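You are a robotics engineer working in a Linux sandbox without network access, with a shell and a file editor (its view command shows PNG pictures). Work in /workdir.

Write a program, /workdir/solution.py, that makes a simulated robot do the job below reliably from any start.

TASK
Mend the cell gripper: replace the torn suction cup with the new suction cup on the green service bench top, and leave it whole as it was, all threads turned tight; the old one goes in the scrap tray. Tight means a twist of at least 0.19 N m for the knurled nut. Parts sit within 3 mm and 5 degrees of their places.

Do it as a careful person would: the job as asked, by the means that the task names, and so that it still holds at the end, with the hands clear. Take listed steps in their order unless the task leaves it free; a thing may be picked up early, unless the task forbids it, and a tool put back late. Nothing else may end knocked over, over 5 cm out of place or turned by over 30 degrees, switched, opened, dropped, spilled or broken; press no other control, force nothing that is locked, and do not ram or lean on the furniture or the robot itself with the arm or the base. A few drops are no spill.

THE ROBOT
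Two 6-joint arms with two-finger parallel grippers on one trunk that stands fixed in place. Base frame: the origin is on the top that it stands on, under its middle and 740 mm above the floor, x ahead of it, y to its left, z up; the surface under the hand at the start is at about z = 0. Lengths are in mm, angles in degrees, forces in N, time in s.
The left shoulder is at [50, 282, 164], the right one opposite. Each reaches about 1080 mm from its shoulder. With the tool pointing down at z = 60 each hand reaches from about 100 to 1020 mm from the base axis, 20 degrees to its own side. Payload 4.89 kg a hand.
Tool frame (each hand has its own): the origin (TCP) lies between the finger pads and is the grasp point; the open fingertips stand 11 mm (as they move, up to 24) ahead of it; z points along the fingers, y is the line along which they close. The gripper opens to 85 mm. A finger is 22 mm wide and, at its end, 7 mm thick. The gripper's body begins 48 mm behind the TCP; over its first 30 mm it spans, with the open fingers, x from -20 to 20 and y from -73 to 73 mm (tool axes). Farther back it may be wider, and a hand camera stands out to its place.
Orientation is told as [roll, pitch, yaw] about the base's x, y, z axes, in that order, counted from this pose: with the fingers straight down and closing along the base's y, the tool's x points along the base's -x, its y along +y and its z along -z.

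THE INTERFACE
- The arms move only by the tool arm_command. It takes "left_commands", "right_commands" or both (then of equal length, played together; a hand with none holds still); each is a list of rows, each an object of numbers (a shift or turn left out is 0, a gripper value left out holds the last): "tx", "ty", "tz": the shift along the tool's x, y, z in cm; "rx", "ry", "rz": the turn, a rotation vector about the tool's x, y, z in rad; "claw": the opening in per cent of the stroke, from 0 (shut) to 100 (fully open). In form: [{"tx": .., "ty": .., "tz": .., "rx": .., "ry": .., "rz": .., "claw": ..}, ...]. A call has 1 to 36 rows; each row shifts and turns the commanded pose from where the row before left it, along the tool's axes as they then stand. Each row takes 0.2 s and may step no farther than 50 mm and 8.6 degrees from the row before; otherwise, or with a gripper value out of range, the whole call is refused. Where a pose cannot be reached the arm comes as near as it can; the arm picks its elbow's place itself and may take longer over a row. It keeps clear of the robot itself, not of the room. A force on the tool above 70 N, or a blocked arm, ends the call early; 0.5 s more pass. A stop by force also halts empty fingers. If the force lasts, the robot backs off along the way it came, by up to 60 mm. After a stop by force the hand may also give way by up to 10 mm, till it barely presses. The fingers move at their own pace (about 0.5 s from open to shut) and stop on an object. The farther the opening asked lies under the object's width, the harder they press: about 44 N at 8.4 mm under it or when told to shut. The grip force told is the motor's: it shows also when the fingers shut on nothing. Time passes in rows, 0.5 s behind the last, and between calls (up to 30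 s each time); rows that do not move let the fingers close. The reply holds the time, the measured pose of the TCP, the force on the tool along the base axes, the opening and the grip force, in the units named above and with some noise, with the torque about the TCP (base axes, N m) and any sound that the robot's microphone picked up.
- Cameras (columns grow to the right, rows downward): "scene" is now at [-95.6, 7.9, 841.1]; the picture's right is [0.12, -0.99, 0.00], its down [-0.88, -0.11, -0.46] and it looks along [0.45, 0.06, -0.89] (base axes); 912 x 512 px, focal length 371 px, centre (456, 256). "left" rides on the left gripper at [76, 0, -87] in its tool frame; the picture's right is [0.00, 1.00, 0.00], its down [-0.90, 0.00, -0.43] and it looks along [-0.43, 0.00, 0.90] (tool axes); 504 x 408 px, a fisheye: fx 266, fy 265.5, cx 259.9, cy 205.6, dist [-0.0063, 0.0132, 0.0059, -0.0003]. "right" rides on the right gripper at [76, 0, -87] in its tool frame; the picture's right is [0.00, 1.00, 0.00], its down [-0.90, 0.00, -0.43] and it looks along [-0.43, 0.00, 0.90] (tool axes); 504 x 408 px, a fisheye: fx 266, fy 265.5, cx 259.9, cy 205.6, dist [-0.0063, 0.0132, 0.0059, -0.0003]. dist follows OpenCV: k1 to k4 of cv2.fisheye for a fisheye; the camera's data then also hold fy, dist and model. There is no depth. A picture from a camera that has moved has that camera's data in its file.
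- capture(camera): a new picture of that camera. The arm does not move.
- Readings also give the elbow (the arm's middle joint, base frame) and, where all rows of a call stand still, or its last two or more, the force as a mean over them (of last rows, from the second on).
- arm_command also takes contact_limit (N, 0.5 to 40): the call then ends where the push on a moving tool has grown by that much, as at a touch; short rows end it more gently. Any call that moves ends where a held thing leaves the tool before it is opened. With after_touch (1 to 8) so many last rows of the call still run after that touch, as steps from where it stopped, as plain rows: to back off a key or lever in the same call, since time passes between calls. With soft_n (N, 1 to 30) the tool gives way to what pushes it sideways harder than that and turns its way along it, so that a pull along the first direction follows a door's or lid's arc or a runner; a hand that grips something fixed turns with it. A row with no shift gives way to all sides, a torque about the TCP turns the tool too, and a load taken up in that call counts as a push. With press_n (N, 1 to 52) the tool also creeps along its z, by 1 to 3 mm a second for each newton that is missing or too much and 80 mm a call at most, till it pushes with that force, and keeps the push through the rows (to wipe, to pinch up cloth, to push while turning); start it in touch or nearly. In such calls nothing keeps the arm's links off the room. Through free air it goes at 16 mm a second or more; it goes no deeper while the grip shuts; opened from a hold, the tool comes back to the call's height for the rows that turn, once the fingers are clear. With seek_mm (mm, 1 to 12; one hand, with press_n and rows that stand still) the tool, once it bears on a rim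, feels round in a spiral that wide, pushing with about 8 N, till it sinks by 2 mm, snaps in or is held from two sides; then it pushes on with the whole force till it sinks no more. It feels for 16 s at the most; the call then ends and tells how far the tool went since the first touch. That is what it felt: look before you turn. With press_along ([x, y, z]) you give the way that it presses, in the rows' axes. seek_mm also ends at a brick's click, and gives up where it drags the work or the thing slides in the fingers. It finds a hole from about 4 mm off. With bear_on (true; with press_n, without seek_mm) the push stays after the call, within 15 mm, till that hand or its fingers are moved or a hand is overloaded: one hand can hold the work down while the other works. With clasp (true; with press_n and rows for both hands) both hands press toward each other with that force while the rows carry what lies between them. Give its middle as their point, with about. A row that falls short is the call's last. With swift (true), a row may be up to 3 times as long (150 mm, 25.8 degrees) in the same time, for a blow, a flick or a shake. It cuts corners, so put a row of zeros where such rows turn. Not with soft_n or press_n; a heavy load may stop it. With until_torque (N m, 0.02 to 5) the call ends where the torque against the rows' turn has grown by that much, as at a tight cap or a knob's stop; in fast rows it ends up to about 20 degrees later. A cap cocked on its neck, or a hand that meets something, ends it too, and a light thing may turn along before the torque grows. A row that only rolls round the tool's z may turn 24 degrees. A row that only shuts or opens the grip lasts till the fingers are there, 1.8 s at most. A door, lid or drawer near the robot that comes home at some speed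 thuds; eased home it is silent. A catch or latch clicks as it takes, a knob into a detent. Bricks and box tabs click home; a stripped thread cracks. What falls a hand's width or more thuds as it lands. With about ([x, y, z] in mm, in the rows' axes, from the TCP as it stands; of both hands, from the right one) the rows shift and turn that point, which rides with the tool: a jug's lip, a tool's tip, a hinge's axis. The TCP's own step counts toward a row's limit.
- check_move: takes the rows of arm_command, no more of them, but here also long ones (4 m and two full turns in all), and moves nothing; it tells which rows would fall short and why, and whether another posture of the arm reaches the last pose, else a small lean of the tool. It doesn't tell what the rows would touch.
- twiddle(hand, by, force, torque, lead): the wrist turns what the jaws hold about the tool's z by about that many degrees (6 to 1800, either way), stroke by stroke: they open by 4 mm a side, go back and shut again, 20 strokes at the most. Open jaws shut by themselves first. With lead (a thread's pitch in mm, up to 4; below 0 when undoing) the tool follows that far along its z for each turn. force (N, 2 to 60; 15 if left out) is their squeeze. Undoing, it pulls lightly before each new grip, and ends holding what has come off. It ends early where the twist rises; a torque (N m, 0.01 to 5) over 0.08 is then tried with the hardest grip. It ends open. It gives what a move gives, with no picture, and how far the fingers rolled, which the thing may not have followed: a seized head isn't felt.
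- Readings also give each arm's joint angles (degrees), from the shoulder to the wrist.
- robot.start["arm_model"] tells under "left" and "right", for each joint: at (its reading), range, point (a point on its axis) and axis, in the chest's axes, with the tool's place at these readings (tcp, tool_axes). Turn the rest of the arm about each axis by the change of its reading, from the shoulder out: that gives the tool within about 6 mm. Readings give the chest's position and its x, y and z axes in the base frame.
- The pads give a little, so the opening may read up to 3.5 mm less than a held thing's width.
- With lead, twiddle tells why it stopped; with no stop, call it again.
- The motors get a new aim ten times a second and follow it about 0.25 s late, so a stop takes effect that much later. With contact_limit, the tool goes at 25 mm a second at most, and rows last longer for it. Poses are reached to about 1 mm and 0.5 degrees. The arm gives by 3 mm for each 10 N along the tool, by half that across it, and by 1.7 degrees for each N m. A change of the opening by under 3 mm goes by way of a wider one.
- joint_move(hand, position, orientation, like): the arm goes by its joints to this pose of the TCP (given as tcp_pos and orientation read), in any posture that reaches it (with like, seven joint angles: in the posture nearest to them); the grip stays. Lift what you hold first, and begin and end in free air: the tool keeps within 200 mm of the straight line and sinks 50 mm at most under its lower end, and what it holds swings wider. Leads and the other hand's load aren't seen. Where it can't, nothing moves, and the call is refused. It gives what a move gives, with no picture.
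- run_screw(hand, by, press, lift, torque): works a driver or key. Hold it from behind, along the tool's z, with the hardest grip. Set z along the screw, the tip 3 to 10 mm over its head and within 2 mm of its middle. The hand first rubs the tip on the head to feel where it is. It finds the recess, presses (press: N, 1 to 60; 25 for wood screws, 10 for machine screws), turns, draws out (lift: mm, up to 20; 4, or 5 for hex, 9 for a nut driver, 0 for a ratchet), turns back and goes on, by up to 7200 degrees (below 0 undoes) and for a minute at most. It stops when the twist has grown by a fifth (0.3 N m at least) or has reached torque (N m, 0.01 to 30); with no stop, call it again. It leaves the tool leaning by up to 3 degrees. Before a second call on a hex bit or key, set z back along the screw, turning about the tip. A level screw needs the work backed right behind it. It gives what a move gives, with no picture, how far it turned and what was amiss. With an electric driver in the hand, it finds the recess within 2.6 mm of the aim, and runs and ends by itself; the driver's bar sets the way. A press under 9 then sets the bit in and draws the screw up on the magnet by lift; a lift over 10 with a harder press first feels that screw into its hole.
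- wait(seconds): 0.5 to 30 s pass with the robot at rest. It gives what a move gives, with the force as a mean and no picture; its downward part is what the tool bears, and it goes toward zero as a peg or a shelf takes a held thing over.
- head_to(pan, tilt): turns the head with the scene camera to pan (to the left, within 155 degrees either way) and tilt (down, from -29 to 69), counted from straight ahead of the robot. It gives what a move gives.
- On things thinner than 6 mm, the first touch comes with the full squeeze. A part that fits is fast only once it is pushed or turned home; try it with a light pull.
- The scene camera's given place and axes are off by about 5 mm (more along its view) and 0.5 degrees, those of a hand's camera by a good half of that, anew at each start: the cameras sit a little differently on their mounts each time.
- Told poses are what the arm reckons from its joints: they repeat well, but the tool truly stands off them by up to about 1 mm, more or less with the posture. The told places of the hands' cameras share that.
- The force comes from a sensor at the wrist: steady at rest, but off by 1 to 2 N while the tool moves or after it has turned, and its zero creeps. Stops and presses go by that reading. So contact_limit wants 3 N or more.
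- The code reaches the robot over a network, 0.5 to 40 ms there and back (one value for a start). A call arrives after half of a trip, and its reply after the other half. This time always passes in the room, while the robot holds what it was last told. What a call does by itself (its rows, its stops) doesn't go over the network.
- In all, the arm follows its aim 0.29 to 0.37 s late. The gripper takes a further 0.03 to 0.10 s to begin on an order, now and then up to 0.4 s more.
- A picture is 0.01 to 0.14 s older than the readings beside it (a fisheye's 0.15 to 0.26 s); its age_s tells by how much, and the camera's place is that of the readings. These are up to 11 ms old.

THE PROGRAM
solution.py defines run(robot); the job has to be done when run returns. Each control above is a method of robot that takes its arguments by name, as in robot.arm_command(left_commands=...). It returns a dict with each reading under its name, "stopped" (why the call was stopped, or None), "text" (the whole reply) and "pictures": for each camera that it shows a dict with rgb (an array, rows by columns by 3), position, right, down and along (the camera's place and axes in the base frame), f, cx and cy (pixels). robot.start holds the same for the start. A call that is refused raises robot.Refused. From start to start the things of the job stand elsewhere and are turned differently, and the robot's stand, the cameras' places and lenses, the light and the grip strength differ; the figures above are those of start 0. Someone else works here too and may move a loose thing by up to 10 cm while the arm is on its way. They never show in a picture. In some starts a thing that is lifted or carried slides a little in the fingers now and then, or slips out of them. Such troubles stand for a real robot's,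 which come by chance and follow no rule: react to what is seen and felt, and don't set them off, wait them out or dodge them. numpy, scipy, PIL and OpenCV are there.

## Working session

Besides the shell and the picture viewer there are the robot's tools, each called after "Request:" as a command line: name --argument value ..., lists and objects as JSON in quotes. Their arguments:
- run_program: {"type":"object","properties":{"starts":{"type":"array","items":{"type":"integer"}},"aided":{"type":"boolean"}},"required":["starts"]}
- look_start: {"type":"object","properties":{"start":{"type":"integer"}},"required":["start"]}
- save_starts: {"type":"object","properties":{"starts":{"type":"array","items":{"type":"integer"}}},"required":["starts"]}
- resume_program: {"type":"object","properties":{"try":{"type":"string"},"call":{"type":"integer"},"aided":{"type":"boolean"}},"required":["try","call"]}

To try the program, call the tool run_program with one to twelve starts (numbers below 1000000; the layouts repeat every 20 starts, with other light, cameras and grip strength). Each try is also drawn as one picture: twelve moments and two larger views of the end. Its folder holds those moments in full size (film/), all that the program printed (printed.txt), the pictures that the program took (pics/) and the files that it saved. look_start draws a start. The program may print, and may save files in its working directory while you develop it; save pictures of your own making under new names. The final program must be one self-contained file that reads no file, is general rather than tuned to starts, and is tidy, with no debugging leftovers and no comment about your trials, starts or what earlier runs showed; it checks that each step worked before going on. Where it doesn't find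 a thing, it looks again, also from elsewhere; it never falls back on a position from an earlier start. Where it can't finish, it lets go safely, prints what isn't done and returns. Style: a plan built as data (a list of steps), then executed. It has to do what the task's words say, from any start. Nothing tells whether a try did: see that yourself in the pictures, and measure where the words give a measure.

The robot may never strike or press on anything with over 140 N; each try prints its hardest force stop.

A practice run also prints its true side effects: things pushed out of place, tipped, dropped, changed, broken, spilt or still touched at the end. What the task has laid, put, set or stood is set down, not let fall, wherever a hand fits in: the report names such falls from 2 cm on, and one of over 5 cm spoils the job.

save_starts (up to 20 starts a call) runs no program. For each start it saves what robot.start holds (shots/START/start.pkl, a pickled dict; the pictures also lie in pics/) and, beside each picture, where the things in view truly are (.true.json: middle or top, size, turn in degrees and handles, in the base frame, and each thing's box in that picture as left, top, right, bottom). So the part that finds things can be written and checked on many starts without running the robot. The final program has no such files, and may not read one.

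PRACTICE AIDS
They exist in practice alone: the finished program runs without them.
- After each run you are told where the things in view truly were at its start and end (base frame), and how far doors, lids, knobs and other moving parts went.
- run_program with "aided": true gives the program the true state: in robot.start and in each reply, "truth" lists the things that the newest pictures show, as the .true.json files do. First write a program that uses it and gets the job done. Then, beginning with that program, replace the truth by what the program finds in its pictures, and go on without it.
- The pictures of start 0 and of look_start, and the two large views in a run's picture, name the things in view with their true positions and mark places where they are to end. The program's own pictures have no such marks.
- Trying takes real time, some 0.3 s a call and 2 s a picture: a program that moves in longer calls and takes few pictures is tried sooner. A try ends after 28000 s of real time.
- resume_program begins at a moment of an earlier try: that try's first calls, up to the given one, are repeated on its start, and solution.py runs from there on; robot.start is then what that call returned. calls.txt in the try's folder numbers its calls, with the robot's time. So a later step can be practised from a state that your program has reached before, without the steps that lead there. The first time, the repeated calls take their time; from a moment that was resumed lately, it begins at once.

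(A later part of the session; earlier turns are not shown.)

```bash
cd /workdir; cat src/d_job.py
```

```text
# ---------------------------------------------------------------- the job

WRIST_RANGE = 160.0
STROKE = 280.0
JAW_ROOM = 12.0
NEAR, FAR = 160.0, 290.0
AGREED = 0.6
SUNK = 4.0


def tilt(frame):
    return angle(frame[:3, 2], Z)


def on_the_level(frame):
    return pose(frame[:3, 3] * (1, 1, 0), heading(frame[:3, 0]) * Z)


class Job:
    """The left hand does the work; the right one keeps out of its way."""

    def __init__(self, robot):
        self.robot = robot
        self.hand, self.idle_hand = Hand(robot, "left"), Hand(robot, "right")
        self.parts = make_parts()
        self.frame = None       # of the cell gripper
        self.sound_cups = []    # the sockets whose cups stay
        self.bench = None
        self.grip = None        # the held part's pose in the tool's frame
        self.square = False     # whether the held part sits straight and where the fingers took it
        self.undone = 0.0       # how far the nut has been turned from tight
        self.survey = []

    # ------------------------------------------------------------ room to move

    def obstacles(self, but=None):
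        cups = [solid for x in self.sound_cups for solid in cup_shape("blue", x, CUP_SEAT)[1:]]
        things = [(self.frame, CELL_GRIPPER_BODY + cups), (pose(), [Rod("plain", 45, (0, 900))]),
                  (pose(self.hand.base), [Rod("plain", 170, (-200, 700))]),
                  (pose(self.idle_hand.base), [Rod("plain", 100, (-200, 700))]),
                  (pose(self.idle_hand.shoulder), [Rod("plain", 80, (-90, 700))])]
        return things + [(part.frame, TRAY_WALLS if part.name == "tray" else part.shape)
                         for part in self.parts.values() if part is not but and part.frame is not None]

    def room(self, points, but=None):
        return np.minimum(distance_to(self.obstacles(but), points), self.bench.distance(points))

    def best(self, tools, gap, but=None, costs=0.0):
        """The index of the tool pose that the hand comes down to with the most room and the least turning."""
        balls = hand_balls(gap)
        centres, radii = np.array([moved(tool, balls[:, :3]) for tool in tools]), balls[:, 3]
        ways = centres[:, None] + np.array([0, 8, 18, 30, 45, 70])[:, None, None] * Z
        room = ((self.room(ways, but) - radii) / (0.6 + radii / 9)).min((1, 2))
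        wrists = np.array([self.hand.wrist(tool) for tool in tools])
        leaning = np.array([angle(tool[:3, 2], -Z) > 45 for tool in tools])
        possible = (np.abs(wrists) < np.where(leaning, 35, WRIST_RANGE)) & ((centres[..., 2] - radii).min(1) > 0.5)
        merit = np.minimum(room, 8) - costs - np.abs(wrists - self.hand.wrist(self.hand.tool)) / 300
        choice = int(np.where(possible, merit, -np.inf).argmax())
        if not possible[choice] or room[choice] < -3:
            raise Setback("there is no room for the hand")
        return choice

    # ------------------------------------------------------------ finding things

    def look_pair(self, place, height, yaws=range(0, 360, 15)):
        """Two views of a place from above, side by side; none if the hand cannot go there."""
        if self.hand.gap < 60 and not self.hand.load:
            self.hand.rise()
            self.hand.jaws(85)
        tools = [upright(place * (1, 1, 0) + 50 * bearing(yaw) + height * Z, yaw) for yaw in yaws]
        spans = np.array([moved(tool, [(x, y, -80) for x in (0, 76) for y in (-40, 40)]) for tool in tools])
        try:
            tool = tools[self.best(tools, 85, costs=np.maximum(100 - self.room(spans).min(1), 0))]
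        except Setback:
            return []
        self.hand.travel(tool @ pose(-40 * Y))
        views = []
        for side in (-40, 40):
            self.hand.glide(tool @ pose(side * Y))
            views.append(self.hand.look())
        return views

    def spot(self, part, views):
        """The part's pose as a pair of views shows it, or None."""
        taken = moved(self.frame, [(x, 0, CUP_SEAT + 45) for x in self.sound_cups])
        slack = (6, 6, 0, 0, 0, 8) if part.rests == (0,) else (6, 6, 8, 12, 12, 8)
        found = []
        for place in sightings(views, part.colour, part.patch[1]):
            if part.colour == "blue" and np.linalg.norm(taken - place, axis=1).min() < 12:
                continue
            guesses = []
            for attitude in part.attitudes():
                guess = pose(place - moved(attitude, part.patch[0] * Z)) @ attitude
                afloat = part.points(guess)[:, 2].min()
                if afloat < part.patch[1] ** 0.5 / 4:
                    ray = place - (views[0].camera + views[1].camera)[:3, 3] / 2
                    guess = pose(-ray * afloat / ray[2]) @ guess
                matches = [match(part.shape, guess, view, 5) for view in views]
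                guesses.append((sum(len(m[0]) for m in matches) / max(sum(m[2] for m in matches), 12), guess))
            for _, guess in sorted(guesses, key=lambda entry: -entry[0])[:4]:
                frame, agreed = fit(part.shape, guess, views, slack, within=part.within)
                if agreed > AGREED and part.points(frame)[:, 2].min() > -4:
                    found.append((agreed, frame))
        if not found:
            return None
        agreed, frame = max(found, key=lambda entry: entry[0])
        if tilt(frame) < 15:
            level, agreed_level = fit(part.shape, on_the_level(frame), views, (3, 3, 0.2, 0, 0, 3), within=part.within)
            if agreed_level > agreed - 0.08:
                return level
        return frame

    def locate(self, part):
        """Looks for a part where it was last, then all round the cell gripper; gives the views that show it."""
        centre = self.frame[:3, 3]
        lookouts = [(centre + 110 * bearing(way), FAR, [way + 180 + k for k in (-45, 0, 45)]) for way in (180, 0, 90, 270)]
        lookouts += [(centre + 70 * bearing(way), NEAR, [way + 180 + k for k in (-45, 0, 45)]) for way in (180, 0)]
        lookouts += [((420, y, 0), FAR, range(0, 360, 15)) for y in (330, -200)]
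        if part.frame is not None:
            lookouts.insert(0, (part.place, NEAR, range(0, 360, 15)))
        for place, height, yaws in lookouts:
            for _ in range(3):
                views = self.look_pair(np.array(place, float), height, yaws)
                frame = self.spot(part, views) if views else None
                if frame is None:
                    break
                part.frame = frame
                if height == NEAR and np.linalg.norm((part.place - place)[:2]) < 35:
                    return views
                place, height, yaws = part.place, NEAR, range(0, 360, 15)
        raise Setback(f"the {part.name} is nowhere to be seen")

    def is_at_seat(self, part, frame):
        return np.linalg.norm((frame - part.seat)[:3, 3]) < 2.5 and tilt(frame) < 5

    # ------------------------------------------------------------ taking and placing

    def grasps(self, part):
        """Tool poses that grip the part so that it can be stood upright, each with a cost."""
        height, past = part.hold
        balls = hand_balls(part.width)
        if tilt(part.frame) < 25:
            turns = [(part.frame @ upright(Z, spin), 0) for spin in range(0, 360, 10 if part.round else 180)]
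        elif part.round and tilt(part.frame) < 110:
            way = heading(part.frame[:3, 2])
            turns = [(pose(turn=lean * bearing(way + 90)) @ upright(Z, way + 180), abs(lean - 25) / 10)
                     for lean in (0, 15, 25, 35) if tilt(part.frame) - lean < 82]
        else:
            raise Setback(f"the {part.name} lies so that it cannot be stood up")
        options = []
        for (turn, cost), shift, short in itertools.product(turns, (0, -3, 3), np.arange(0, past - 1, 2.0)):
            tool = pose(moved(part.frame, height * Z), turn[:3, :3]) @ pose((shift, 0, past - short - fingertip(part.width)))
            if (moved(inverse(part.frame) @ tool, balls[:, :3])[:, 2] - balls[:, 3]).min() > 1:
                options.append((tool, cost + abs(shift) / 2 + 1.1 * short))
        return options

    def close_on(self, part):
        self.hand.jaws(0)
        if not -4 < self.hand.gap - part.width < 7:
            self.hand.jaws(part.width + JAW_ROOM)
            part.seated = False
            raise Setback(f"the fingers did not close on the {part.name}")

    def pick(self, part):
        hand, gap = self.hand, part.width + JAW_ROOM
        if not part.seated:
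            self.locate(part)
        tools, costs = zip(*self.grasps(part))
        tool = tools[self.best(tools, gap, part, np.array(costs))]
        hand.jaws(gap)
        hand.travel(tool)
        self.come_down(raised(tool, 36))
        if not part.seated:
            frame, agreed = fit(part.shape, part.frame, [hand.look()], (2, 2, 0, 0, 0, 1), within=part.within)
            if agreed < 0.45:
                raise Setback(f"the {part.name} is no longer where it was seen")
            if np.linalg.norm((frame - part.frame)[:3, 3]) > 1:
                tool, part.frame = frame @ inverse(part.frame) @ tool, frame
        if not (hand.feel(raised(tool, 5), 5) and hand.feel(tool, 2)):
            raise Setback(f"the fingers met something on the way to the {part.name}")
        self.close_on(part)
        self.grip, hand.load = inverse(hand.tool) @ part.frame, part
        self.square = tilt(part.frame) < 0.5
        guided, part.seated = part.entry if part.seated else 0, False
        if not hand.feel(raised(hand.tool, guided + 8), 4, limit=15):
            hand.let_go(gap)
            raise Setback(f"the {part.name} does not lift freely")

    def take(self, part):
        """Gets the part into the hand, gripped straight from above."""
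        if self.hand.load is not part:
            self.pick(part)
        if not self.square:
            self.stand_aside(part)
            self.pick(part)

    def come_down(self, tool):
        self.hand.glide(raised(tool, max(165 - tool[2, 3], 0)))
        if tool[2, 3] < 164 and not self.hand.feel(tool, 20, limit=10):
            raise Setback("the hand met something on its way down")

    def check_grip(self, part):
        """Sees how the part sits in the fingers now."""
        view = self.hand.look()
        guess, axes = view.tool @ self.grip, view.tool[:3, :3]
        steady, agreed = fit(part.shape, guess, [view], (1, 1, 0, 0, 0, 1), axes, (4, 2, 2))
        slid, agreed_slid = fit(part.shape, guess, [view], (4, 1, 4, 0, 8, 1), axes, (12, 8, 4, 2, 2))
        shift = (inverse(view.tool) @ steady - self.grip)[0, 3]
        if agreed > max(agreed_slid - 0.2, 0.3) and abs(shift) < 1.2:
            self.grip = pose(-shift / 2 * X) @ inverse(view.tool) @ steady
        elif agreed_slid > 0.45:
            self.grip, self.square = inverse(view.tool) @ slid, False
        return view

    def carry(self, part, frames, costs=0.0):
        """Brings the held part over the most roomy of these poses, and gives that pose."""
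        tools = [frame @ inverse(self.grip) for frame in frames]
        choice = self.best(tools, part.width + JAW_ROOM, part, costs)
        self.hand.travel(tools[choice])
        return frames[choice]

    def lower(self, frame, entry=0.0):
        """Lowers the held part toward this pose till it bears on something."""
        tool = frame @ inverse(self.grip)
        for height, step in ((entry + 9, 5), (entry + 3, 2), (-6, 1.5)):
            if not self.hand.feel(raised(tool, height), step):
                return

    def height_over(self, frame):
        return (self.hand.tool @ self.grip - frame)[2, 3]

    def release(self, part, frame):
        self.hand.let_go(part.width + JAW_ROOM)
        part.frame = frame
        self.hand.feel(raised(self.hand.tool, 30), 10, limit=15)

    def free_spots(self, part):
        """Upright poses on bare bench near the hand, with room all round, each with a cost."""
        places = GRID[::6, ::6].reshape(-1, 3)
        away = np.linalg.norm((places - self.hand.tool[:3, 3])[:, :2], axis=1)
        reach = np.linalg.norm((places - self.hand.base)[:, :2], axis=1)
        places, away = (values[(away < 330) & (reach > 360) & (reach < 800)] for values in (places, away))
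        tray = self.parts["tray"]
        spots = []
        for yaw in (0,) if part.round else (0, 90):
            turn = self.frame[:3, :3] @ pose(turn=yaw * Z)[:3, :3]
            prints = places[:, None] + part.points(pose(turn=turn))[::4] * (1, 1, 0)
            room = np.min([self.room(prints + z * Z, part) for z in (5, 45)], axis=0)
            room = np.minimum(room, distance_to([(tray.frame, tray.shape)], prints)).min(1)
            costs = away / 60 + np.maximum(55 - room, 0) / 5
            spots += [(pose(places[k], turn), costs[k]) for k in np.argsort(costs) if room[k] > 20]
        return sorted(spots, key=lambda spot: spot[1])[:12 if angle(self.grip[:3, 2], -Z) < 20 else 120]

    def stand_aside(self, part):
        """Stands the held part upright on a bare spot of the bench."""
        options = [(frame @ pose(turn=spin * Z), cost) for frame, cost in self.free_spots(part)
                   for spin in range(0, 360, 20 if part.round else 180)]
        if not options:
            raise Setback("the bench has no free spot")
        frames, costs = zip(*options)
        frame = self.carry(part, frames, np.array(costs))
        self.come_down(raised(frame @ inverse(self.grip), 25))
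        self.check_grip(part)
        self.lower(frame)
        if self.height_over(frame) > 6:
            self.bench.mark(part.points(frame))
            raise Setback(f"something is in the way of the {part.name}")
        self.release(part, frame)

    # ------------------------------------------------------------ the nut

    def grip_nut(self, wrist):
        """Opens the fingers round the nut on its stud, turns the wrist to this angle and shuts them."""
        hand, nut = self.hand, self.parts["nut"]
        risen = THREAD_PITCH * np.clip(self.undone / 360, 0, THREAD_TURNS)
        height = NUT_SEAT + risen + nut.hold[0] - nut.hold[1] + fingertip(nut.width)
        tool = hand.upright(moved(self.frame, height * Z), wrist)
        if abs(hand.gap - nut.width - JAW_ROOM) > 3:
            hand.let_go(nut.width + JAW_ROOM)
        if np.linalg.norm((hand.tool - tool)[:2, 3]) > 5:
            hand.travel(tool)
        hand.spin(wrist - hand.wrist(hand.tool))
        if hand.tool[2, 3] > height + 5:
            self.come_down(raised(tool, 3))
        hand.glide(tool)
        self.close_on(nut)

    def turn_nut(self, degrees, step, **options):
        before = self.hand.wrist(self.hand.tool)
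        self.hand.spin(degrees, THREAD_PITCH * degrees / 360, step, **options)
        self.undone += self.hand.wrist(self.hand.tool) - before

    def twist_on_letting_go(self):
        """The twist that the hand has on the nut: the reading with the fingers shut less that with them open."""
        loaded = self.hand.twist
        self.hand.let_go(self.parts["nut"].width + JAW_ROOM)
        return abs(loaded - self.hand.twist)

    # ------------------------------------------------------------ the steps of the plan

    def clear_idle_hand(self):
        hand = self.idle_hand
        hand.glide(upright(hand.base * (1, 1, 0) + (400, 140, 590), 0))

    def overviews(self):
        """Views of the whole bench, from one place after another."""
        yield View(self.robot.start["pictures"]["scene"])
        for pan in (0, 30, -30):
            self.robot.head_to(pan=pan, tilt=60)
            yield View(self.robot.capture(camera="scene")["pictures"]["scene"])
        for y in (200, 0, -150):
            self.hand.travel(upright((420, y, FAR), 0))
            yield self.hand.look()

    def find_cell_gripper(self):
        """Finds the red plate from afar, then fits the whole cell gripper from above."""
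        shape = cell_gripper_shape()
        for overview in self.overviews():
            for ray, size in sorted(overview.blobs("red"), key=lambda blob: -blob[1]):
                far = (PLATE_SEAT + 8 - overview.camera[2, 3]) / ray[2]
                place = (overview.camera[:3, 3] + far * ray) * (1, 1, 0)
                if not (1200 < size * far ** 2 < 8000 and 280 < np.linalg.norm((place - self.hand.base)[:2]) < 900):
                    continue
                self.hand.travel(upright(place + 50 * X + FAR * Z, 0))
                view = self.hand.look()
                fits = [fit(shape, pose(place, yaw * Z), [view], (15, 15, 0, 0, 0, 15), reaches=(14, 8, 4, 2))
                        for yaw in range(0, 180, 15)]
                frame, agreed = max(fits, key=lambda entry: entry[1])
                if agreed > 0.35:
                    self.frame, self.survey = frame, [overview, view]
                    return
        raise Setback("the cell gripper is nowhere to be seen")

    def measure_cell_gripper(self):
        """Fits the cell gripper's pose and the camera's seat on the hand to views from four sides."""
        hand, views = self.hand, [self.survey[1]]
        hand.jaws(85)
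        for wrist in (135, 45, -45, -135):
            tool = hand.upright(moved(self.frame, NEAR * Z), wrist) @ pose(-30 * X)
            hand.travel(tool)
            hand.glide(tool)
            views.append(hand.look())
        frame, agreed = fit(cell_gripper_shape(), self.frame, views, (10, 10, 0, 0, 0, 5),
                            reaches=(16, 12, 8, 4, 2), mount_slack=(3, 3, 3, 0.5, 0.5, 0.5))

        def share(colour, points):
            return np.mean([likeness(view.colours(moved(frame, points)), colour) for view in views])

        tubes = np.array([(x, -y, 57) for x in SOCKETS for y in (40, 44, 48)])
        if share("brass", tubes) < share("brass", tubes * (1, -1, 1)):
            frame = frame @ pose(turn=180 * Z)
        lips = {x: [(x, 0, CUP_SEAT + 51) + 3 * bearing(way) for way in range(0, 360, 45)] for x in SOCKETS}
        torn = min(SOCKETS, key=lambda x: share("blue", lips[x]))
        frame, agreed = fit(cell_gripper_shape(torn), frame, views, (3, 3, 0, 0, 0, 2),
                            reaches=(3, 2, 2), mount_slack=(2, 2, 2, 0.4, 0.4, 0.4))
        if agreed < AGREED or share("blue", lips[torn]) > 0.4:
            raise Setback("the views do not show a cell gripper with a torn cup")
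        hand.mount = inverse(views[0].told) @ views[0].camera
        self.frame, self.sound_cups = frame, [x for x in SOCKETS if x != torn]
        self.survey += views[1:]
        hand.screens = [(frame, [BLOCK])]
        seats = {"nut": (0, 0, NUT_SEAT), "plate": (0, 0, PLATE_SEAT),
                 "torn cup": (torn, 0, CUP_SEAT), "new cup": (torn, 0, CUP_SEAT)}
        for name, seat in seats.items():
            part = self.parts[name]
            part.seat = frame @ pose(seat)
            if name != "new cup":
                part.frame, part.seated = part.seat, True

    def map_bench(self):
        """Finds the tray, the new cup and the bare parts of the bench."""
        known = [(self.frame, CELL_GRIPPER_BODY)]
        self.bench = Bench(self.survey, known)
        views = self.look_pair(self.frame[:3, 3], FAR, (-15, 0, 15))
        for part in (self.parts["tray"], self.parts["new cup"]):
            part.frame = self.spot(part, views)
            if part.frame is None:
                self.locate(part)
            known.append((part.frame, part.shape))
        self.bench = Bench(self.survey + views, known)

    def unscrew(self, name):
        hand, nut = self.hand, self.parts[name]
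        free_at = 360 * THREAD_TURNS + 45
        while self.undone < 2 * free_at:
            stroke = float(np.clip(free_at - self.undone, 60, STROKE))
            self.grip_nut(-stroke / 2)
            self.turn_nut(stroke, 8 if self.undone < 100 else 23)
            if self.undone < free_at - 10:
                continue
            before = hand.tool
            if hand.feel(raised(before, 5), 1):
                self.grip, hand.load = inverse(before) @ raised(nut.seat, THREAD_PITCH * THREAD_TURNS), nut
                nut.seated = False
                if hand.feel(raised(hand.tool, nut.entry + 4), 2, limit=10):
                    return
            hand.glide(before, 2)
        raise Setback("the nut does not come off")

    def set_aside(self, name):
        part = self.parts[name]
        if self.hand.load is not part:
            self.pick(part)
        self.stand_aside(part)

    def tray_holds_cup(self):
        """Whether a cup's brass shows inside the tray."""
        tray = self.parts["tray"]
        views = self.locate(tray)
        floor = np.stack(np.meshgrid(*(np.arange(-half, half) for half in TRAY_HALF - 5), [18.0]), -1).reshape(-1, 3)
        floor = moved(tray.frame, floor)
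        for view in views:
            view.screens.append((self.frame, TUBES))
        return max((view.sees(floor) & (likeness(view.colours(floor), "brass") > 0.5)).sum() for view in views) > 15

    def scrap(self, name):
        part, tray = self.parts[name], self.parts["tray"]
        if self.hand.load is part or part.seated:
            self.locate(tray)
        elif self.tray_holds_cup():
            part.frame = None
            return
        if self.hand.load is not part:
            self.pick(part)
        frames = [tray.frame @ pose((x, y, TRAY_FLOOR), spin * Z)
                  for x in (-24, 0, 24) for y in (-12, 0, 12) for spin in range(0, 360, 20)]
        frame = self.carry(part, frames, np.array([np.linalg.norm((f - tray.frame)[:2, 3]) / 20 for f in frames]))
        self.come_down(raised(frame @ inverse(self.grip), TRAY_RIM + 25))
        if fit(tray.shape, tray.frame, [self.hand.look()], (3, 3, 0, 0, 0, 3), within=tray.within)[1] < 0.45:
            raise Setback("the tray is no longer where it was seen")
        self.lower(frame)
        if self.height_over(frame) > 12:
            raise Setback("the torn cup did not reach the tray's floor")
        self.release(part, frame)
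        if not self.tray_holds_cup():
            raise Setback("the torn cup is not to be seen in the tray")

    def seat(self, name, over=0.0):
        """Puts a part back in its place, or so far over it as it can sink by itself."""
        hand, part = self.hand, self.parts[name]
        self.take(part)
        spins = np.arange(0, 360, 10) - heading(inverse(self.grip)[:3, 0]) if part.round else (0, 180)
        frame = self.carry(part, [raised(part.seat, over) @ pose(turn=spin * Z) for spin in spins])
        hand.glide(raised(frame @ inverse(self.grip), part.entry + 22))
        self.check_grip(part)
        self.lower(frame, part.entry)
        if self.height_over(frame) > SUNK:
            hand.send([{"tz": 0.0}] * 3, press_n=8, seek_mm=3)
        if self.height_over(frame) > SUNK:
            self.square = False
            raise Setback(f"the {name} does not sink into its place")
        self.release(part, frame)
        part.seated = True

    def start_nut(self, name):
        self.seat(name, THREAD_PITCH * THREAD_TURNS)
        self.undone = 360 * THREAD_TURNS

    def tighten(self, name):
        twist, firm_strokes = 0.0, 0
        for _ in range(30):
            stroke = STROKE if twist < 0.07 else 20
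            self.grip_nut(stroke / 2)
            if twist < 0.07:
                self.turn_nut(-stroke, 22 if self.undone > 1.5 * STROKE else 10, until_torque=0.16)
                self.turn_nut(-6, 3)
            else:
                self.turn_nut(-stroke, 3)
            twist = self.twist_on_letting_go()
            firm_strokes += twist > TIGHT + 0.02
            if twist > TIGHT_AIM or firm_strokes == 3:
                self.parts[name].frame = self.parts[name].seat
                return
        raise Setback("the nut does not come tight")

    def inspect(self):
        self.hand.rise()

    def withdraw(self):
        self.hand.rise(FAR)


PLAN = [
    ("raise the idle hand out of the way", Job.clear_idle_hand),
    ("find the cell gripper", Job.find_cell_gripper),
    ("measure the cell gripper", Job.measure_cell_gripper),
    ("find the scrap tray and the new cup", Job.map_bench),
    ("undo the knurled nut", Job.unscrew, "nut"),
    ("set the nut aside", Job.set_aside, "nut"),
    ("set the retaining plate aside", Job.set_aside, "plate"),
    ("put the torn cup in the scrap tray", Job.scrap, "torn cup"),
    ("seat the new cup", Job.seat, "new cup"),
    ("put the retaining plate back", Job.seat, "plate"),
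    ("set the nut on its stud", Job.start_nut, "nut"),
    ("turn the nut tight", Job.tighten, "nut"),
    ("check the finished work", Job.inspect),
    ("draw the hand clear", Job.withdraw),
]
ATTEMPTS = 5


def run(robot):
    job = Job(robot)
    for number, (title, action, *arguments) in enumerate(PLAN):
        for _ in range(ATTEMPTS):
            try:
                action(job, *arguments)
                break
            except (Setback, robot.Refused) as setback:
                print(f"{title}: {setback}")
        else:
            print("Not done:", "; ".join(step[0] for step in PLAN[number:]))
            return
    print("The cell gripper is mended.")
```

```bash
cd /workdir; cat src/a_vision.py src/b_parts.py
```

```text
"""Mends the cell gripper: swaps its torn suction cup for the new one and turns the nut tight again."""

import itertools
from dataclasses import dataclass

import cv2
import numpy as np
from scipy import ndimage
from scipy.optimize import least_squares
from scipy.spatial.transform import Rotation

# ---------------------------------------------------------------- geometry (mm, degrees)

X, Y, Z = np.eye(3)


def pose(place=(0, 0, 0), turn=(0, 0, 0)):
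    """A 4x4 frame from a place and a rotation vector or matrix."""
    frame = np.eye(4)
    frame[:3, :3] = turn if np.ndim(turn) == 2 else Rotation.from_rotvec(turn, degrees=True).as_matrix()
    frame[:3, 3] = place
    return frame


def inverse(frame):
    return pose(-frame[:3, :3].T @ frame[:3, 3], frame[:3, :3].T)


def moved(frame, points):
    return np.asarray(points, float) @ frame[:3, :3].T + frame[:3, 3]


def raised(frame, height):
    return pose(height * Z) @ frame


def unit(vectors):
    return vectors / (np.linalg.norm(vectors, axis=-1, keepdims=True) + 1e-12)


def angle(a, b):
    return float(np.degrees(np.arccos(np.clip(unit(a) @ unit(b), -1, 1))))


def heading(vector):
    return float(np.degrees(np.arctan2(vector[1], vector[0])))


def bearing(degrees):
    return np.array([np.cos(np.radians(degrees)), np.sin(np.radians(degrees)), 0.0])


class Box:
    """A coloured box in its part's frame."""

    def __init__(self, colour, xs, ys, zs):
        self.colour = colour
        self.low, self.high = np.array([xs, ys, zs], float).T

    def hit(self, eye, rays):
        """How far each ray runs before it meets the solid."""
        rays = np.where(np.abs(rays) < 1e-9, 1e-9, rays)
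        a, b = (self.low - eye) / rays, (self.high - eye) / rays
        enter, leave = np.minimum(a, b).max(-1), np.maximum(a, b).min(-1)
        return np.where((enter < leave) & (enter > 0), enter, np.inf)

    def distance(self, points):
        beyond = np.maximum(self.low - points, points - self.high)
        return np.linalg.norm(np.maximum(beyond, 0), axis=-1) + np.minimum(beyond.max(-1), 0)

    def edges(self, eye):
        """Points on the solid's edges, and the way the edges run there."""
        points, tangents = [], []
        for axis in range(3):
            i, j = (axis + 1) % 3, (axis + 2) % 3
            count = int(np.clip((self.high - self.low)[axis] / 2.5, 1, 24))
            along = np.linspace(self.low[axis], self.high[axis], count + 2)[1:-1]
            for a in (self.low, self.high):
                for b in (self.low, self.high):
                    line = np.empty((count, 3))
                    line[:, axis], line[:, i], line[:, j] = along, a[i], b[j]
                    points.append(line)
                    tangents.append(np.tile(np.eye(3)[axis], (count, 1)))
        return np.vstack(points), np.vstack(tangents)


class Rod:
    """A coloured cylinder along its part's z."""

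    def __init__(self, colour, radius, zs, x=0.0):
        self.colour, self.radius, self.zs, self.centre = colour, radius, np.array(zs, float), x * X

    def hit(self, eye, rays):
        eye = eye - self.centre
        rays = np.where(np.abs(rays) < 1e-9, 1e-9, rays)
        a, b = (rays[:, :2] ** 2).sum(1), rays[:, :2] @ eye[:2]
        root = np.sqrt(np.maximum(b * b - a * (eye[:2] @ eye[:2] - self.radius ** 2), 0))
        caps = (self.zs[:, None] - eye[2]) / rays[:, 2]
        enter, leave = np.maximum((-b - root) / a, caps.min(0)), np.minimum((-b + root) / a, caps.max(0))
        return np.where((enter < leave) & (enter > 0), enter, np.inf)

    def distance(self, points):
        side = np.linalg.norm((points - self.centre)[..., :2], axis=-1) - self.radius
        end = np.maximum(self.zs[0] - points[..., 2], points[..., 2] - self.zs[1])
        return np.hypot(np.maximum(side, 0), np.maximum(end, 0)) + np.minimum(np.maximum(side, end), 0)

    def edges(self, eye):
        spokes = np.array([bearing(a) for a in range(5, 360, 10)])
        points = [self.centre + self.radius * spokes + z * Z for z in self.zs]
        tangents = [np.cross(Z, spokes)] * 2
        toward = eye - self.centre
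        reach = np.linalg.norm(toward[:2])
        if reach > 2 * self.radius:
            heights = np.linspace(*self.zs, int(np.ptp(self.zs) / 2.5) + 2)[1:-1, None]
            for side in (-1, 1):
                spoke = bearing(heading(toward) + side * np.degrees(np.arccos(self.radius / reach)))
                points.append(self.centre + self.radius * spoke + heights * Z)
                tangents.append(np.tile(Z, (len(heights), 1)))
        return np.vstack(points), np.vstack(tangents)


# ---------------------------------------------------------------- pictures

GAMMA = 1.75
BENCH_COLOUR = np.array([125, 165, 140], np.float32)
HUES = {  # hue from, hue to, least saturation
    "red": (-18, 11, 0.42), "orange": (12, 30, 0.58), "brown": (11, 33, 0.42),
    "brass": (29, 85, 0.42), "green": (115, 170, 0.13), "blue": (200, 245, 0.42),
}


def likeness(colours, name):
    """How well white-balanced colours match a named one, from 0 to 1."""
    r, g, b = np.moveaxis(colours, -1, 0)
    top = np.maximum(np.maximum(r, g), b)
    saturation = (top - np.minimum(np.minimum(r, g), b)) / (top + 8)

    def over(value, limit, width):
        return np.clip((value - limit) / width + 0.5, 0, 1)

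    if name == "steel":
        return over(0.14, saturation, 0.1) * over(0.1, (2 * g - r - b) / (2 * top + 8), 0.1) * over(top, 70, 30)
    first, last, least = HUES[name]
    hue = (np.degrees(np.arctan2(3 ** 0.5 * (g - b), 2 * r - g - b)) + 60) % 360 - 60
    return over(hue, first, 6) * over(last, hue, 6) * over(saturation, least, least / 2) * over(top, 20, 12)


class View:
    """A picture, balanced on the bench's green, with the camera's pose."""

    def __init__(self, picture, mount=np.eye(4), tool=None, screens=()):
        image = picture["rgb"].astype(np.float32)
        r, g, b = np.moveaxis(image, -1, 0)
        bench = (g > 50) & (2 * g > 1.12 * (r + b)) & (g > 0.9 * b) & (g > r) & (g < 1.7 * b)
        self.image = image * BENCH_COLOUR / np.median(image[bench], axis=0) if bench.mean() > 0.02 else image
        self.picture, self.tool, self.screens = picture, tool, screens
        self.middle = np.array([picture["cx"], picture["cy"]])
        self.focal = np.array([picture["f"], picture.get("fy", picture["f"])])
        axes = np.array([picture["right"], picture["down"], picture["along"]], float).T
        self.told = pose(picture["position"], Rotation.from_matrix(axes).as_matrix())
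        self.camera = self.told @ mount

    def spread(self, theta):
        """How many focal lengths from the picture's centre a ray at this angle lands."""
        if "dist" not in self.picture:
            return np.tan(np.minimum(theta, 1.5))
        return theta * (1 + sum(k * theta ** (2 * n + 2) for n, k in enumerate(self.picture["dist"])))

    def pixels(self, rays):
        """Columns and rows of points given in the camera's frame."""
        off_axis = np.hypot(rays[..., 0], rays[..., 1])[..., None] + 1e-9
        spread = self.spread(np.arctan2(off_axis, rays[..., 2:]))
        return np.moveaxis(self.middle + self.focal * spread * rays[..., :2] / off_axis, -1, 0)

    def ray(self, pixel):
        offset = (pixel - self.middle) / self.focal
        thetas = np.linspace(0, 1.4, 200)
        theta = np.interp(np.linalg.norm(offset), self.spread(thetas), thetas)
        return self.camera[:3, :3] @ np.append(unit(offset) * np.sin(theta), np.cos(theta))

    def blobs(self, colour):
        """The ray to each patch of a colour, and the solid angle that the patch fills."""
        mask = likeness(cv2.GaussianBlur(self.image, (0, 0), 0.7), colour) > 0.5
        mask = cv2.morphologyEx(mask.astype(np.uint8), cv2.MORPH_OPEN, np.ones((3, 3), np.uint8))
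        _, _, stats, centres = cv2.connectedComponentsWithStats(mask)
        return [(self.ray(centre), area / self.focal.prod())
                for centre, area in zip(centres[1:], stats[1:, cv2.CC_STAT_AREA]) if area >= 20]

    def sample(self, rays):
        columns, rows = self.pixels(rays)
        return np.stack([ndimage.map_coordinates(self.image[..., k], [rows, columns], order=1)
                         for k in range(3)], axis=-1)

    def colours(self, points):
        return self.sample(moved(inverse(self.camera), points))

    def sees(self, points):
        """Which points lie inside the picture and behind none of the screens, the (frame, solids) known to be there."""
        rays = moved(inverse(self.camera), points)
        columns, rows = self.pixels(rays)
        height, width = self.image.shape[:2]
        seen = (columns > 6) & (columns < width - 7) & (rows > 6) & (rows < height - 7) & (unit(rays)[..., 2] > 0.5)
        for frame, solids in self.screens:
            eye = moved(inverse(frame), self.camera[:3, 3])
            rays = moved(inverse(frame), points) - eye
            for solid in solids:
                seen &= solid.hit(eye, rays) > 1
        return seen


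def first_hit(shape, eye, rays):
    """The colour and distance of the nearest solid along each ray."""
    depths = np.array([solid.hit(eye, rays) for solid in shape])
    names = np.array([solid.colour for solid in shape])[depths.argmin(0)]
    return np.where(np.isfinite(depths.min(0)), names, "air"), depths.min(0)


def outline(shape, frame, view):
    """Visible points on the colour borders of a shape, with tangents, outward steps of one pixel and colours."""
    eye = moved(inverse(frame), view.camera[:3, 3])
    solids = [solid for solid in shape if solid.colour != "plain"]
    edges = [solid.edges(eye) for solid in solids]
    points, tangents = (np.vstack(column) for column in zip(*edges))
    names = np.repeat([solid.colour for solid in solids], [len(edge[0]) for edge in edges])
    rays = points - eye
    steps = unit(np.cross(tangents, rays)) * np.linalg.norm(rays, axis=1, keepdims=True) / view.picture["f"]
    (ahead, depth_ahead), (behind, depth_behind) = (first_hit(shape, eye, rays + s * steps) for s in (0.3, -0.3))
    steps[ahead == names] *= -1
    keep = ((ahead == names) != (behind == names)) & (np.minimum(depth_ahead, depth_behind) > 0.97)
    keep &= first_hit(shape, eye, rays - 2.0 * steps)[0] == names
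    keep &= first_hit(shape, eye, rays + 2.0 * steps)[0] != names
    keep &= view.sees(moved(frame, points + 2 * steps)) & view.sees(moved(frame, points - 2 * steps))
    return points[keep], tangents[keep], steps[keep], names[keep]


def match(shape, frame, view, reach):
    """Looks up to reach pixels across the outline for the real border.

    Gives the matched model points, the planes through the camera that their borders lie in,
    and the number of points looked at.
    """
    points, tangents, steps, names = outline(shape, frame, view)
    into_camera = inverse(view.camera) @ frame
    offsets = np.arange(-reach - 3, reach + 3.1, 0.5)
    strips = view.sample(moved(into_camera, points[:, None] + offsets[:, None] * steps[:, None]))
    inside = np.zeros(strips.shape[:2])
    for name in set(names):
        inside[names == name] = likeness(strips[names == name], name)
    drop = ndimage.correlate1d(inside, np.array([1, 1, 1, 1, 1, 0, -1, -1, -1, -1, -1]) / 5, axis=1)[:, 6:-6]
    best = (drop * (1 - 0.3 * (offsets[6:-6] / reach) ** 2)).argmax(1)
    rows = np.arange(len(points))
    found = drop[rows, best] > 0.45
    shift = offsets[best + 6]
    window = np.linspace(-2.5, 2.5, 11)
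    for _ in range(2):
        across = points[:, None] + (shift[:, None] + window)[..., None] * steps[:, None]
        strips = view.sample(moved(into_camera, across)) ** GAMMA
        inner, outer = strips[:, :2].mean(1), strips[:, -2:].mean(1)
        contrast = inner - outer
        share = np.einsum("nkc,nc->nk", strips - outer[:, None], contrast) / ((contrast ** 2).sum(1)[:, None] + 1e-6)
        shift = shift + (np.clip(share, -0.2, 1.2).mean(1) - 0.5) * 5.5
    borders = moved(into_camera, points + shift[:, None] * steps)
    planes = unit(np.cross(tangents @ into_camera[:3, :3].T, borders))
    planes *= np.sign((planes * (steps @ into_camera[:3, :3].T)).sum(1))[:, None]
    return points[found], planes[found], len(points)


def misses(matches, frame, views, cameras):
    """By how many pixels each matched model point misses its border."""
    return np.concatenate([(unit(moved(inverse(camera) @ frame, points)) * planes).sum(1) * view.picture["f"]
                           for (points, planes, _), view, camera in zip(matches, views, cameras)])


def fit(shape, guess, views, slack, axes=np.eye(3), reaches=(8, 4, 2, 2), within=1.0, mount_slack=None):
    """Fits a shape's outline to the views.

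    slack holds how far the guess may be off along and about the three axes. With mount_slack the
    camera's seat on the hand is fitted too. Gives the pose, and the share of the outline that
    agrees to within so many pixels.
    """
    slack = np.concatenate([slack, mount_slack or np.zeros(6)])
    free = slack > 0
    pivot = pose(guess[:3, 3], axes)
    seats = [view.camera for view in views]

    def state(values):
        change = np.zeros(12)
        change[free] = values * slack[free]
        seat = pose(change[6:9], change[9:])
        return pivot @ pose(change[:3], change[3:6]) @ inverse(pivot) @ guess, [camera @ seat for camera in seats]

    def residuals(values):
        frame, cameras = state(values)
        miss = misses(matches, frame, views, cameras)
        return np.concatenate([np.sign(miss) * scale * np.sqrt(np.log1p((miss / scale) ** 2)), values])

    values, frame = np.zeros(free.sum()), guess
    for reach in reaches:
        matches = [match(shape, frame, view, reach) for view in views]
        scale = reach / 4
        values = least_squares(residuals, values, max_nfev=12).x
        frame, cameras = state(values)
        for view, camera in zip(views, cameras):
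            view.camera = camera
    agree = (np.abs(misses(matches, frame, views, cameras)) < within).sum()
    return frame, agree / max(sum(count for _, _, count in matches), 12)


def sightings(views, colour, area):
    """Places where both views see a patch of this colour and of about this area."""
    eyes = [view.camera[:3, 3] for view in views]
    first, second = (view.blobs(colour) for view in views)
    for ray_a, size_a in first:
        for ray_b, size_b in second:
            far_a, far_b = np.linalg.lstsq(np.c_[ray_a, -ray_b], eyes[1] - eyes[0], rcond=None)[0]
            a, b = eyes[0] + far_a * ray_a, eyes[1] + far_b * ray_b
            sizes = np.array([size_a * far_a ** 2, size_b * far_b ** 2]) / area
            if (np.linalg.norm(a - b) < 3 + area ** 0.5 / 10 and -40 < a[2] < 150
                    and sizes.min() > 0.3 and sizes.max() < 2.2):
                yield (a + b) / 2


# ---------------------------------------------------------------- the cell gripper and its parts
# The cell gripper's frame: origin on the bench under the stud, x along the row of cups, air tubes toward -y.

SOCKETS = (-58.6, -38.2, 38.2, 58.6)
CUP_SEAT, PLATE_SEAT, NUT_SEAT = 64.0, 88.0, 108.0
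THREAD_PITCH, THREAD_TURNS = 1.0, 6.0
TIGHT, TIGHT_AIM = 0.19, 0.28
TRAY_HALF, TRAY_FLOOR, TRAY_RIM = np.array([65.0, 50.0]), 4.0, 35.0


def cup_shape(colour, x=0.0, z=0.0):
    return [Rod("brass", 5.9, (z + 0.3, z + 19), x), Rod("brass", 9.1, (z + 19, z + 24), x),
            Rod("brass", 5.9, (z + 24, z + 35.6), x), Rod(colour, 6.45, (z + 35.6, z + 52), x)]


def plate_shape(z=0.0):
    return [Box("red", (-75, 75), (-16, 16), (z, z + 6.2)), Box("red", (-14, 14), (-16, 16), (z + 6, z + 19.7))]


def nut_shape(z=0.0):
    """Only the nut's face counts as steel: its side mirrors whatever is around."""
    return [Rod("plain", 7, (z, z + 5)), Rod("plain", 13, (z + 5, z + 14)),
            Rod("steel", 12.5, (z + 14.8, z + 15)), Rod("plain", 3, (z + 14, z + 15.1))]


def cell_gripper_shape(torn_socket=None):
    cups = [cup_shape("plain" if x == torn_socket else "blue", x, CUP_SEAT)[-1] for x in SOCKETS]
    holes = [Rod("plain", 7.5, (PLATE_SEAT, PLATE_SEAT + 6.3), x) for x in SOCKETS]
    return plate_shape(PLATE_SEAT) + nut_shape(NUT_SEAT) + cups + holes


BLOCK = Box("plain", (-75, 75), (-20, 20), (46, 82))
TUBES = [Box("plain", (-62, 62), (-57, -20), (15, 63)), Box("plain", (-58, 58), (-65, -57), (20, 60)),
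         Box("plain", (-53, 53), (-72, -65), (20, 57)), Box("plain", (-46, 46), (-81, -72), (25, 52))]
CELL_GRIPPER_BODY = [Box("plain", (-70, 70), (-50, 50), (0, 8)), Rod("plain", 32, (0, 50)), BLOCK,
                     Rod("plain", 3, (82, 124)), *TUBES]
TRAY_SHAPE = [Box("orange", (-63.7, 63.7), (-48.7, 48.7), (0, TRAY_RIM))]
TRAY_WALLS = [Box("plain", xs, ys, (0, TRAY_RIM)) for xs, ys in (
    ((-65, -61), (-50, 50)), ((61, 65), (-50, 50)), ((-65, 65), (-50, -46)), ((-65, 65), (46, 50)))]


@dataclass(eq=False)
class Part:
    name: str
    shape: list
    colour: str               # of the patch by which it is found
    patch: tuple              # that patch's height over the foot, and its area
    rests: tuple              # turns about its x in which it may lie
    round: bool = True
    width: float = 0.0        # between the fingers
    hold: tuple = ()          # the height at which it is gripped, and how far the fingertips go past that
    entry: float = 0.0        # how far it is guided on the way to its seat
    within: float = 1.0       # how many pixels its outline may be off the shape's
    seat: np.ndarray = None
    frame: np.ndarray = None  # where it was last seen or left
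    seated: bool = False

    @property
    def place(self):
        return moved(self.frame, self.patch[0] * Z)

    def points(self, frame):
        return moved(frame, np.vstack([solid.edges(np.zeros(3))[0][::3] for solid in self.shape]))

    def attitudes(self):
        for rest in self.rests:
            for yaw in [0] if self.round and rest % 180 == 0 else range(0, 360 if rest % 180 else 180, 10):
                yield pose(turn=yaw * Z) @ pose(turn=rest * X)


def make_parts():
    parts = [
        Part("nut", nut_shape(), "steel", (15, 480), (0, 40), width=26, hold=(10, 7), entry=11),
        Part("plate", plate_shape(), "red", (8, 4200), (0, 90, 180), False, width=32, hold=(13, 7), entry=37),
        Part("torn cup", cup_shape("brown"), "brown", (44, 220), (0, 50, 90), width=13, hold=(44, 15), entry=19, within=1.8),
        Part("new cup", cup_shape("blue"), "blue", (45, 190), (0, 50, 90), width=13, hold=(44, 15), entry=19),
        Part("tray", TRAY_SHAPE, "orange", (28, 13500), (0,), False, within=2.5),
    ]
    return {part.name: part for part in parts}
```

```bash
cd /workdir; cat dev/rep.py dev/lg.sh dev/tw.py dev/ed.py dev/lib.py dev/sheet.py dev/crop.py; python3 dev/rep.py 012; ls runs | tail -20; ls runs/012_start15
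```

```text
import sys,re,glob
# compact report of runs: rep.py 012
for d in sorted(glob.glob(f'/workdir/runs/{sys.argv[1]}_*'),key=lambda s:int(s.split('start')[1])):
    L=open(d+'/log.txt').read().split('\n'); o=[]; tw=[]; step=''
    for i,l in enumerate(L):
        w=l.split()
        if len(w)<3: continue
        if '< twist' in l: tw.append(w[-1])
        if 'heard' in l: o.append(w[0]+' '+re.search("heard: [^']*",l).group(0))
        if 'leant' in l: o.append(w[0]+' LEANT')
        if 'seek_mm' in l: o.append(w[0]+' seek')
        if '< height_over' in l and abs(float(w[-1]))>1: o.append('h'+str(round(float(w[-1]),1)))
        if '!!' in l and '!!' not in L[i-1]: o.append(w[0]+' !!'+l.split('!!')[1][:70])
        if 'END' in l: o.append('END '+w[0])
        if 'short' in l and 'arm_' in l: o.append(w[0]+' SHORT')
    print(d.split('/')[-1],*o,'tw',*tw[7:],'pics',sum('PIC' in l for l in L))
#!/bin/bash
# lg.sh run t0 t1 [grep]
awk -v a=$2 -v b=$3 '$1>=a && $1<=b' /workdir/runs/$1/log.txt | grep -E "${4:-.}" | grep -v -E "^ *[0-9.]+ +(wait|> height|< check_grip|< look_pair)" | sed -E "s/ +/ /g; s/, /,/g; s/'contact_limit'/cl/; s/; the commanded pose.*//; s/\(left hand\)//; s/arm_ l/a/; s/the force on the tool changed by as much as was asked/touch/" | cut -c1-${W:-190}
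import sys,re
for d in sys.argv[1:]:
    L=open(f'/workdir/runs/{d}/log.txt').read(); L=L[L.index('> tighten'):].split('\n'); o=[]; cur=[]
    for l in L:
        if 'arm_' in l:
            v=[eval(x) for x in re.findall(r'\[[-0-9., ]+\]',l)[:4]]; gap,f=map(float,re.search(r'\] ([0-9.]+) ([-0-9.]+)',l).groups())
            if gap<30: cur.append('%d%s:%.2f'%(v[1][2],'S' if 'stopped' in l else '',v[3][2])); g=(gap,f,v[0][2])
        if '< twist' in l: o.append(' '.join(cur)+' =%s g%.1f z%.1f'%(l.split()[-1],g[0],g[2])); cur=[]
    print(d,g[1]); print(' | '.join(o[4:]))
def edit(path, *pairs):
    s = open('/workdir/' + path).read()
    for a, b in zip(pairs[::2], pairs[1::2]):
        if isinstance(a, tuple):
            i = s.index(a[0]); j = s.index(a[1], i) if a[1] else len(s); s = s[:i] + b + s[j:]
        else:
            assert s.count(a) == 1, (s.count(a), a)
            s = s.replace(a, b)
    open('/workdir/' + path, 'w').write(s)
import glob,pickle,time,json
for _f in sorted(glob.glob('/workdir/src/[a-e]_*.py')): exec(compile(open(_f).read(),_f,'exec'))
exec(open('/workdir/dev/ov.py').read())
np.set_printoptions(suppress=True,precision=2,linewidth=200)
def load(f,mount=None):
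    p=pickle.load(open(f,'rb')); R=Rotation.from_euler('xyz',p['rpy'],degrees=True).as_matrix()@DOWN
    return View(p,p.get('mount',np.eye(4)) if mount is None else mount,pose(p['tcp'],R),finger_boxes(float(p['gap'])))
class Fake:
    Refused=KeyError
    def __init__(s,k): s.start=pickle.load(open(f'/workdir/shots/{k%20}/start.pkl','rb'))
import sys,pickle,numpy as np,cv2
# usage: sheet.py out scale cols files...
out,scale,cols=sys.argv[1],float(sys.argv[2]),int(sys.argv[3])
ims=[]
for f in sys.argv[4:]:
    im=pickle.load(open(f,'rb'))['rgb'][:,:,::-1].copy() if f.endswith('pkl') else cv2.imread(f)
    im=cv2.resize(im,None,fx=scale,fy=scale,interpolation=cv2.INTER_CUBIC if scale>1 else cv2.INTER_AREA)
    cv2.putText(im,'/'.join([x for x in f.split('/') if x not in('pics','runs','film')][-2:]),(5,15),0,0.5,(0,255,255),1)
    ims.append(im)
h=max(i.shape[0] for i in ims);w=max(i.shape[1] for i in ims)
rows=(len(ims)+cols-1)//cols
W=np.zeros((rows*h,cols*w,3),np.uint8)
for k,i in enumerate(ims): W[k//cols*h:k//cols*h+i.shape[0],k%cols*w:k%cols*w+i.shape[1]]=i
cv2.imwrite(out,W)
import sys,pickle,numpy as np,cv2
# crop.py out x0 y0 x1 y1 scale cols gain files
out=sys.argv[1]; x0,y0,x1,y1=map(int,sys.argv[2:6]); sc=float(sys.argv[6]); cols=int(sys.argv[7]); g=float(sys.argv[8])
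ims=[]
for f in sys.argv[9:]:
    im=pickle.load(open(f,'rb'))['rgb'][:,:,::-1] if f.endswith('pkl') else cv2.imread(f)
    im=(255*(im[y0:y1,x0:x1]/255.)**g).astype(np.uint8)
    im=cv2.resize(im,None,fx=sc,fy=sc,interpolation=cv2.INTER_CUBIC)
    cv2.putText(im,'/'.join(f.split('/')[-2:])[4:],(5,15),0,0.45,(0,255,255),1); ims.append(im)
while len(ims)%cols: ims.append(ims[0]*0)
cv2.imwrite(out,np.vstack([np.hstack(ims[i:i+cols]) for i in range(0,len(ims),cols)]))
012_start1 END 449.3 tw 0.22 0.25 0.31 pics 26
012_start2 h4.2 276.4 seek h3.8 END 517.1 tw 0.01 0.02 0.02 0.02 0.01 0.05 0.14 0.21 0.32 pics 26
012_start4 END 456.9 tw 0.14 0.22 0.37 pics 26
012_start5 h-1.1 h4.4 310.1 seek h3.9 END 579.3 tw 0.03 0.03 0.04 0.03 0.03 0.03 0.02 0.01 0.03 0.02 0.07 0.12 0.2 0.35 pics 38
012_start6 h17.2 299.3 seek END 495.6 tw 0.27 0.15 0.15 0.11 0.1 0.08 0.08 0.1 0.08 0.09 0.05 0.47 pics 26
012_start8 h-1.8 h4.0 h35.0 300.8 seek END 444.8 tw 0.17 0.27 0.3 pics 26
012_start9 186.3 heard: thud 186.3 !! stand_aside Setback('the plate slipped out of the fingers') 216.7 heard: thud 216.7 !! stand_aside Setback('the plate slipped out of the fingers') 243.5 !! carry Setback('the plate slipped out of the fingers') 394.6 !! pick Setback('the plate is no longer where it was seen') END 618.2 tw 0.24 0.28 0.14 0.2 0.33 pics 46
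012_start10 END 454.0 tw 0.26 0.22 0.39 pics 30
012_start11 h15.6 260.4 seek h8.8 343.5 seek END 454.1 tw 0.18 0.22 0.27 0.24 pics 26
012_start12 291.9 !! pick Setback('the plate is no longer where it was seen') END 499.7 tw 0.15 0.29 pics 35
012_start15 END 567.3 tw 0.01 0.03 0.01 0.03 0.02 0.03 0.03 0.01 0 0.02 0.03 0.03 0 0.1 0.17 0.27 0.34 pics 34
012_start17 END 484.4 tw 0.07 0.18 0.25 0.32 pics 26
010_start4
010_start6
010_start7
010_start9
011_start13
011_start16
011_start4
011_start7
012_start1
012_start10
012_start11
012_start12
012_start15
012_start17
012_start2
012_start4
012_start5
012_start6
012_start8
012_start9
calls.txt
film
film.png
log.txt
pics
printed.txt
solution.py
v001.pkl
v002.pkl
v003.pkl
v004.pkl
v005.pkl
v006.pkl
v007.pkl
v008.pkl
v009.pkl
v010.pkl
v011.pkl
v012.pkl
v013.pkl
v014.pkl
v015.pkl
v016.pkl
v017.pkl
v018.pkl
v019.pkl
v020.pkl
v021.pkl
v022.pkl
v023.pkl
v024.pkl
v025.pkl
v026.pkl
v027.pkl
v028.pkl
v029.pkl
v030.pkl
v031.pkl
v032.pkl
v033.pkl
v034.pkl
```

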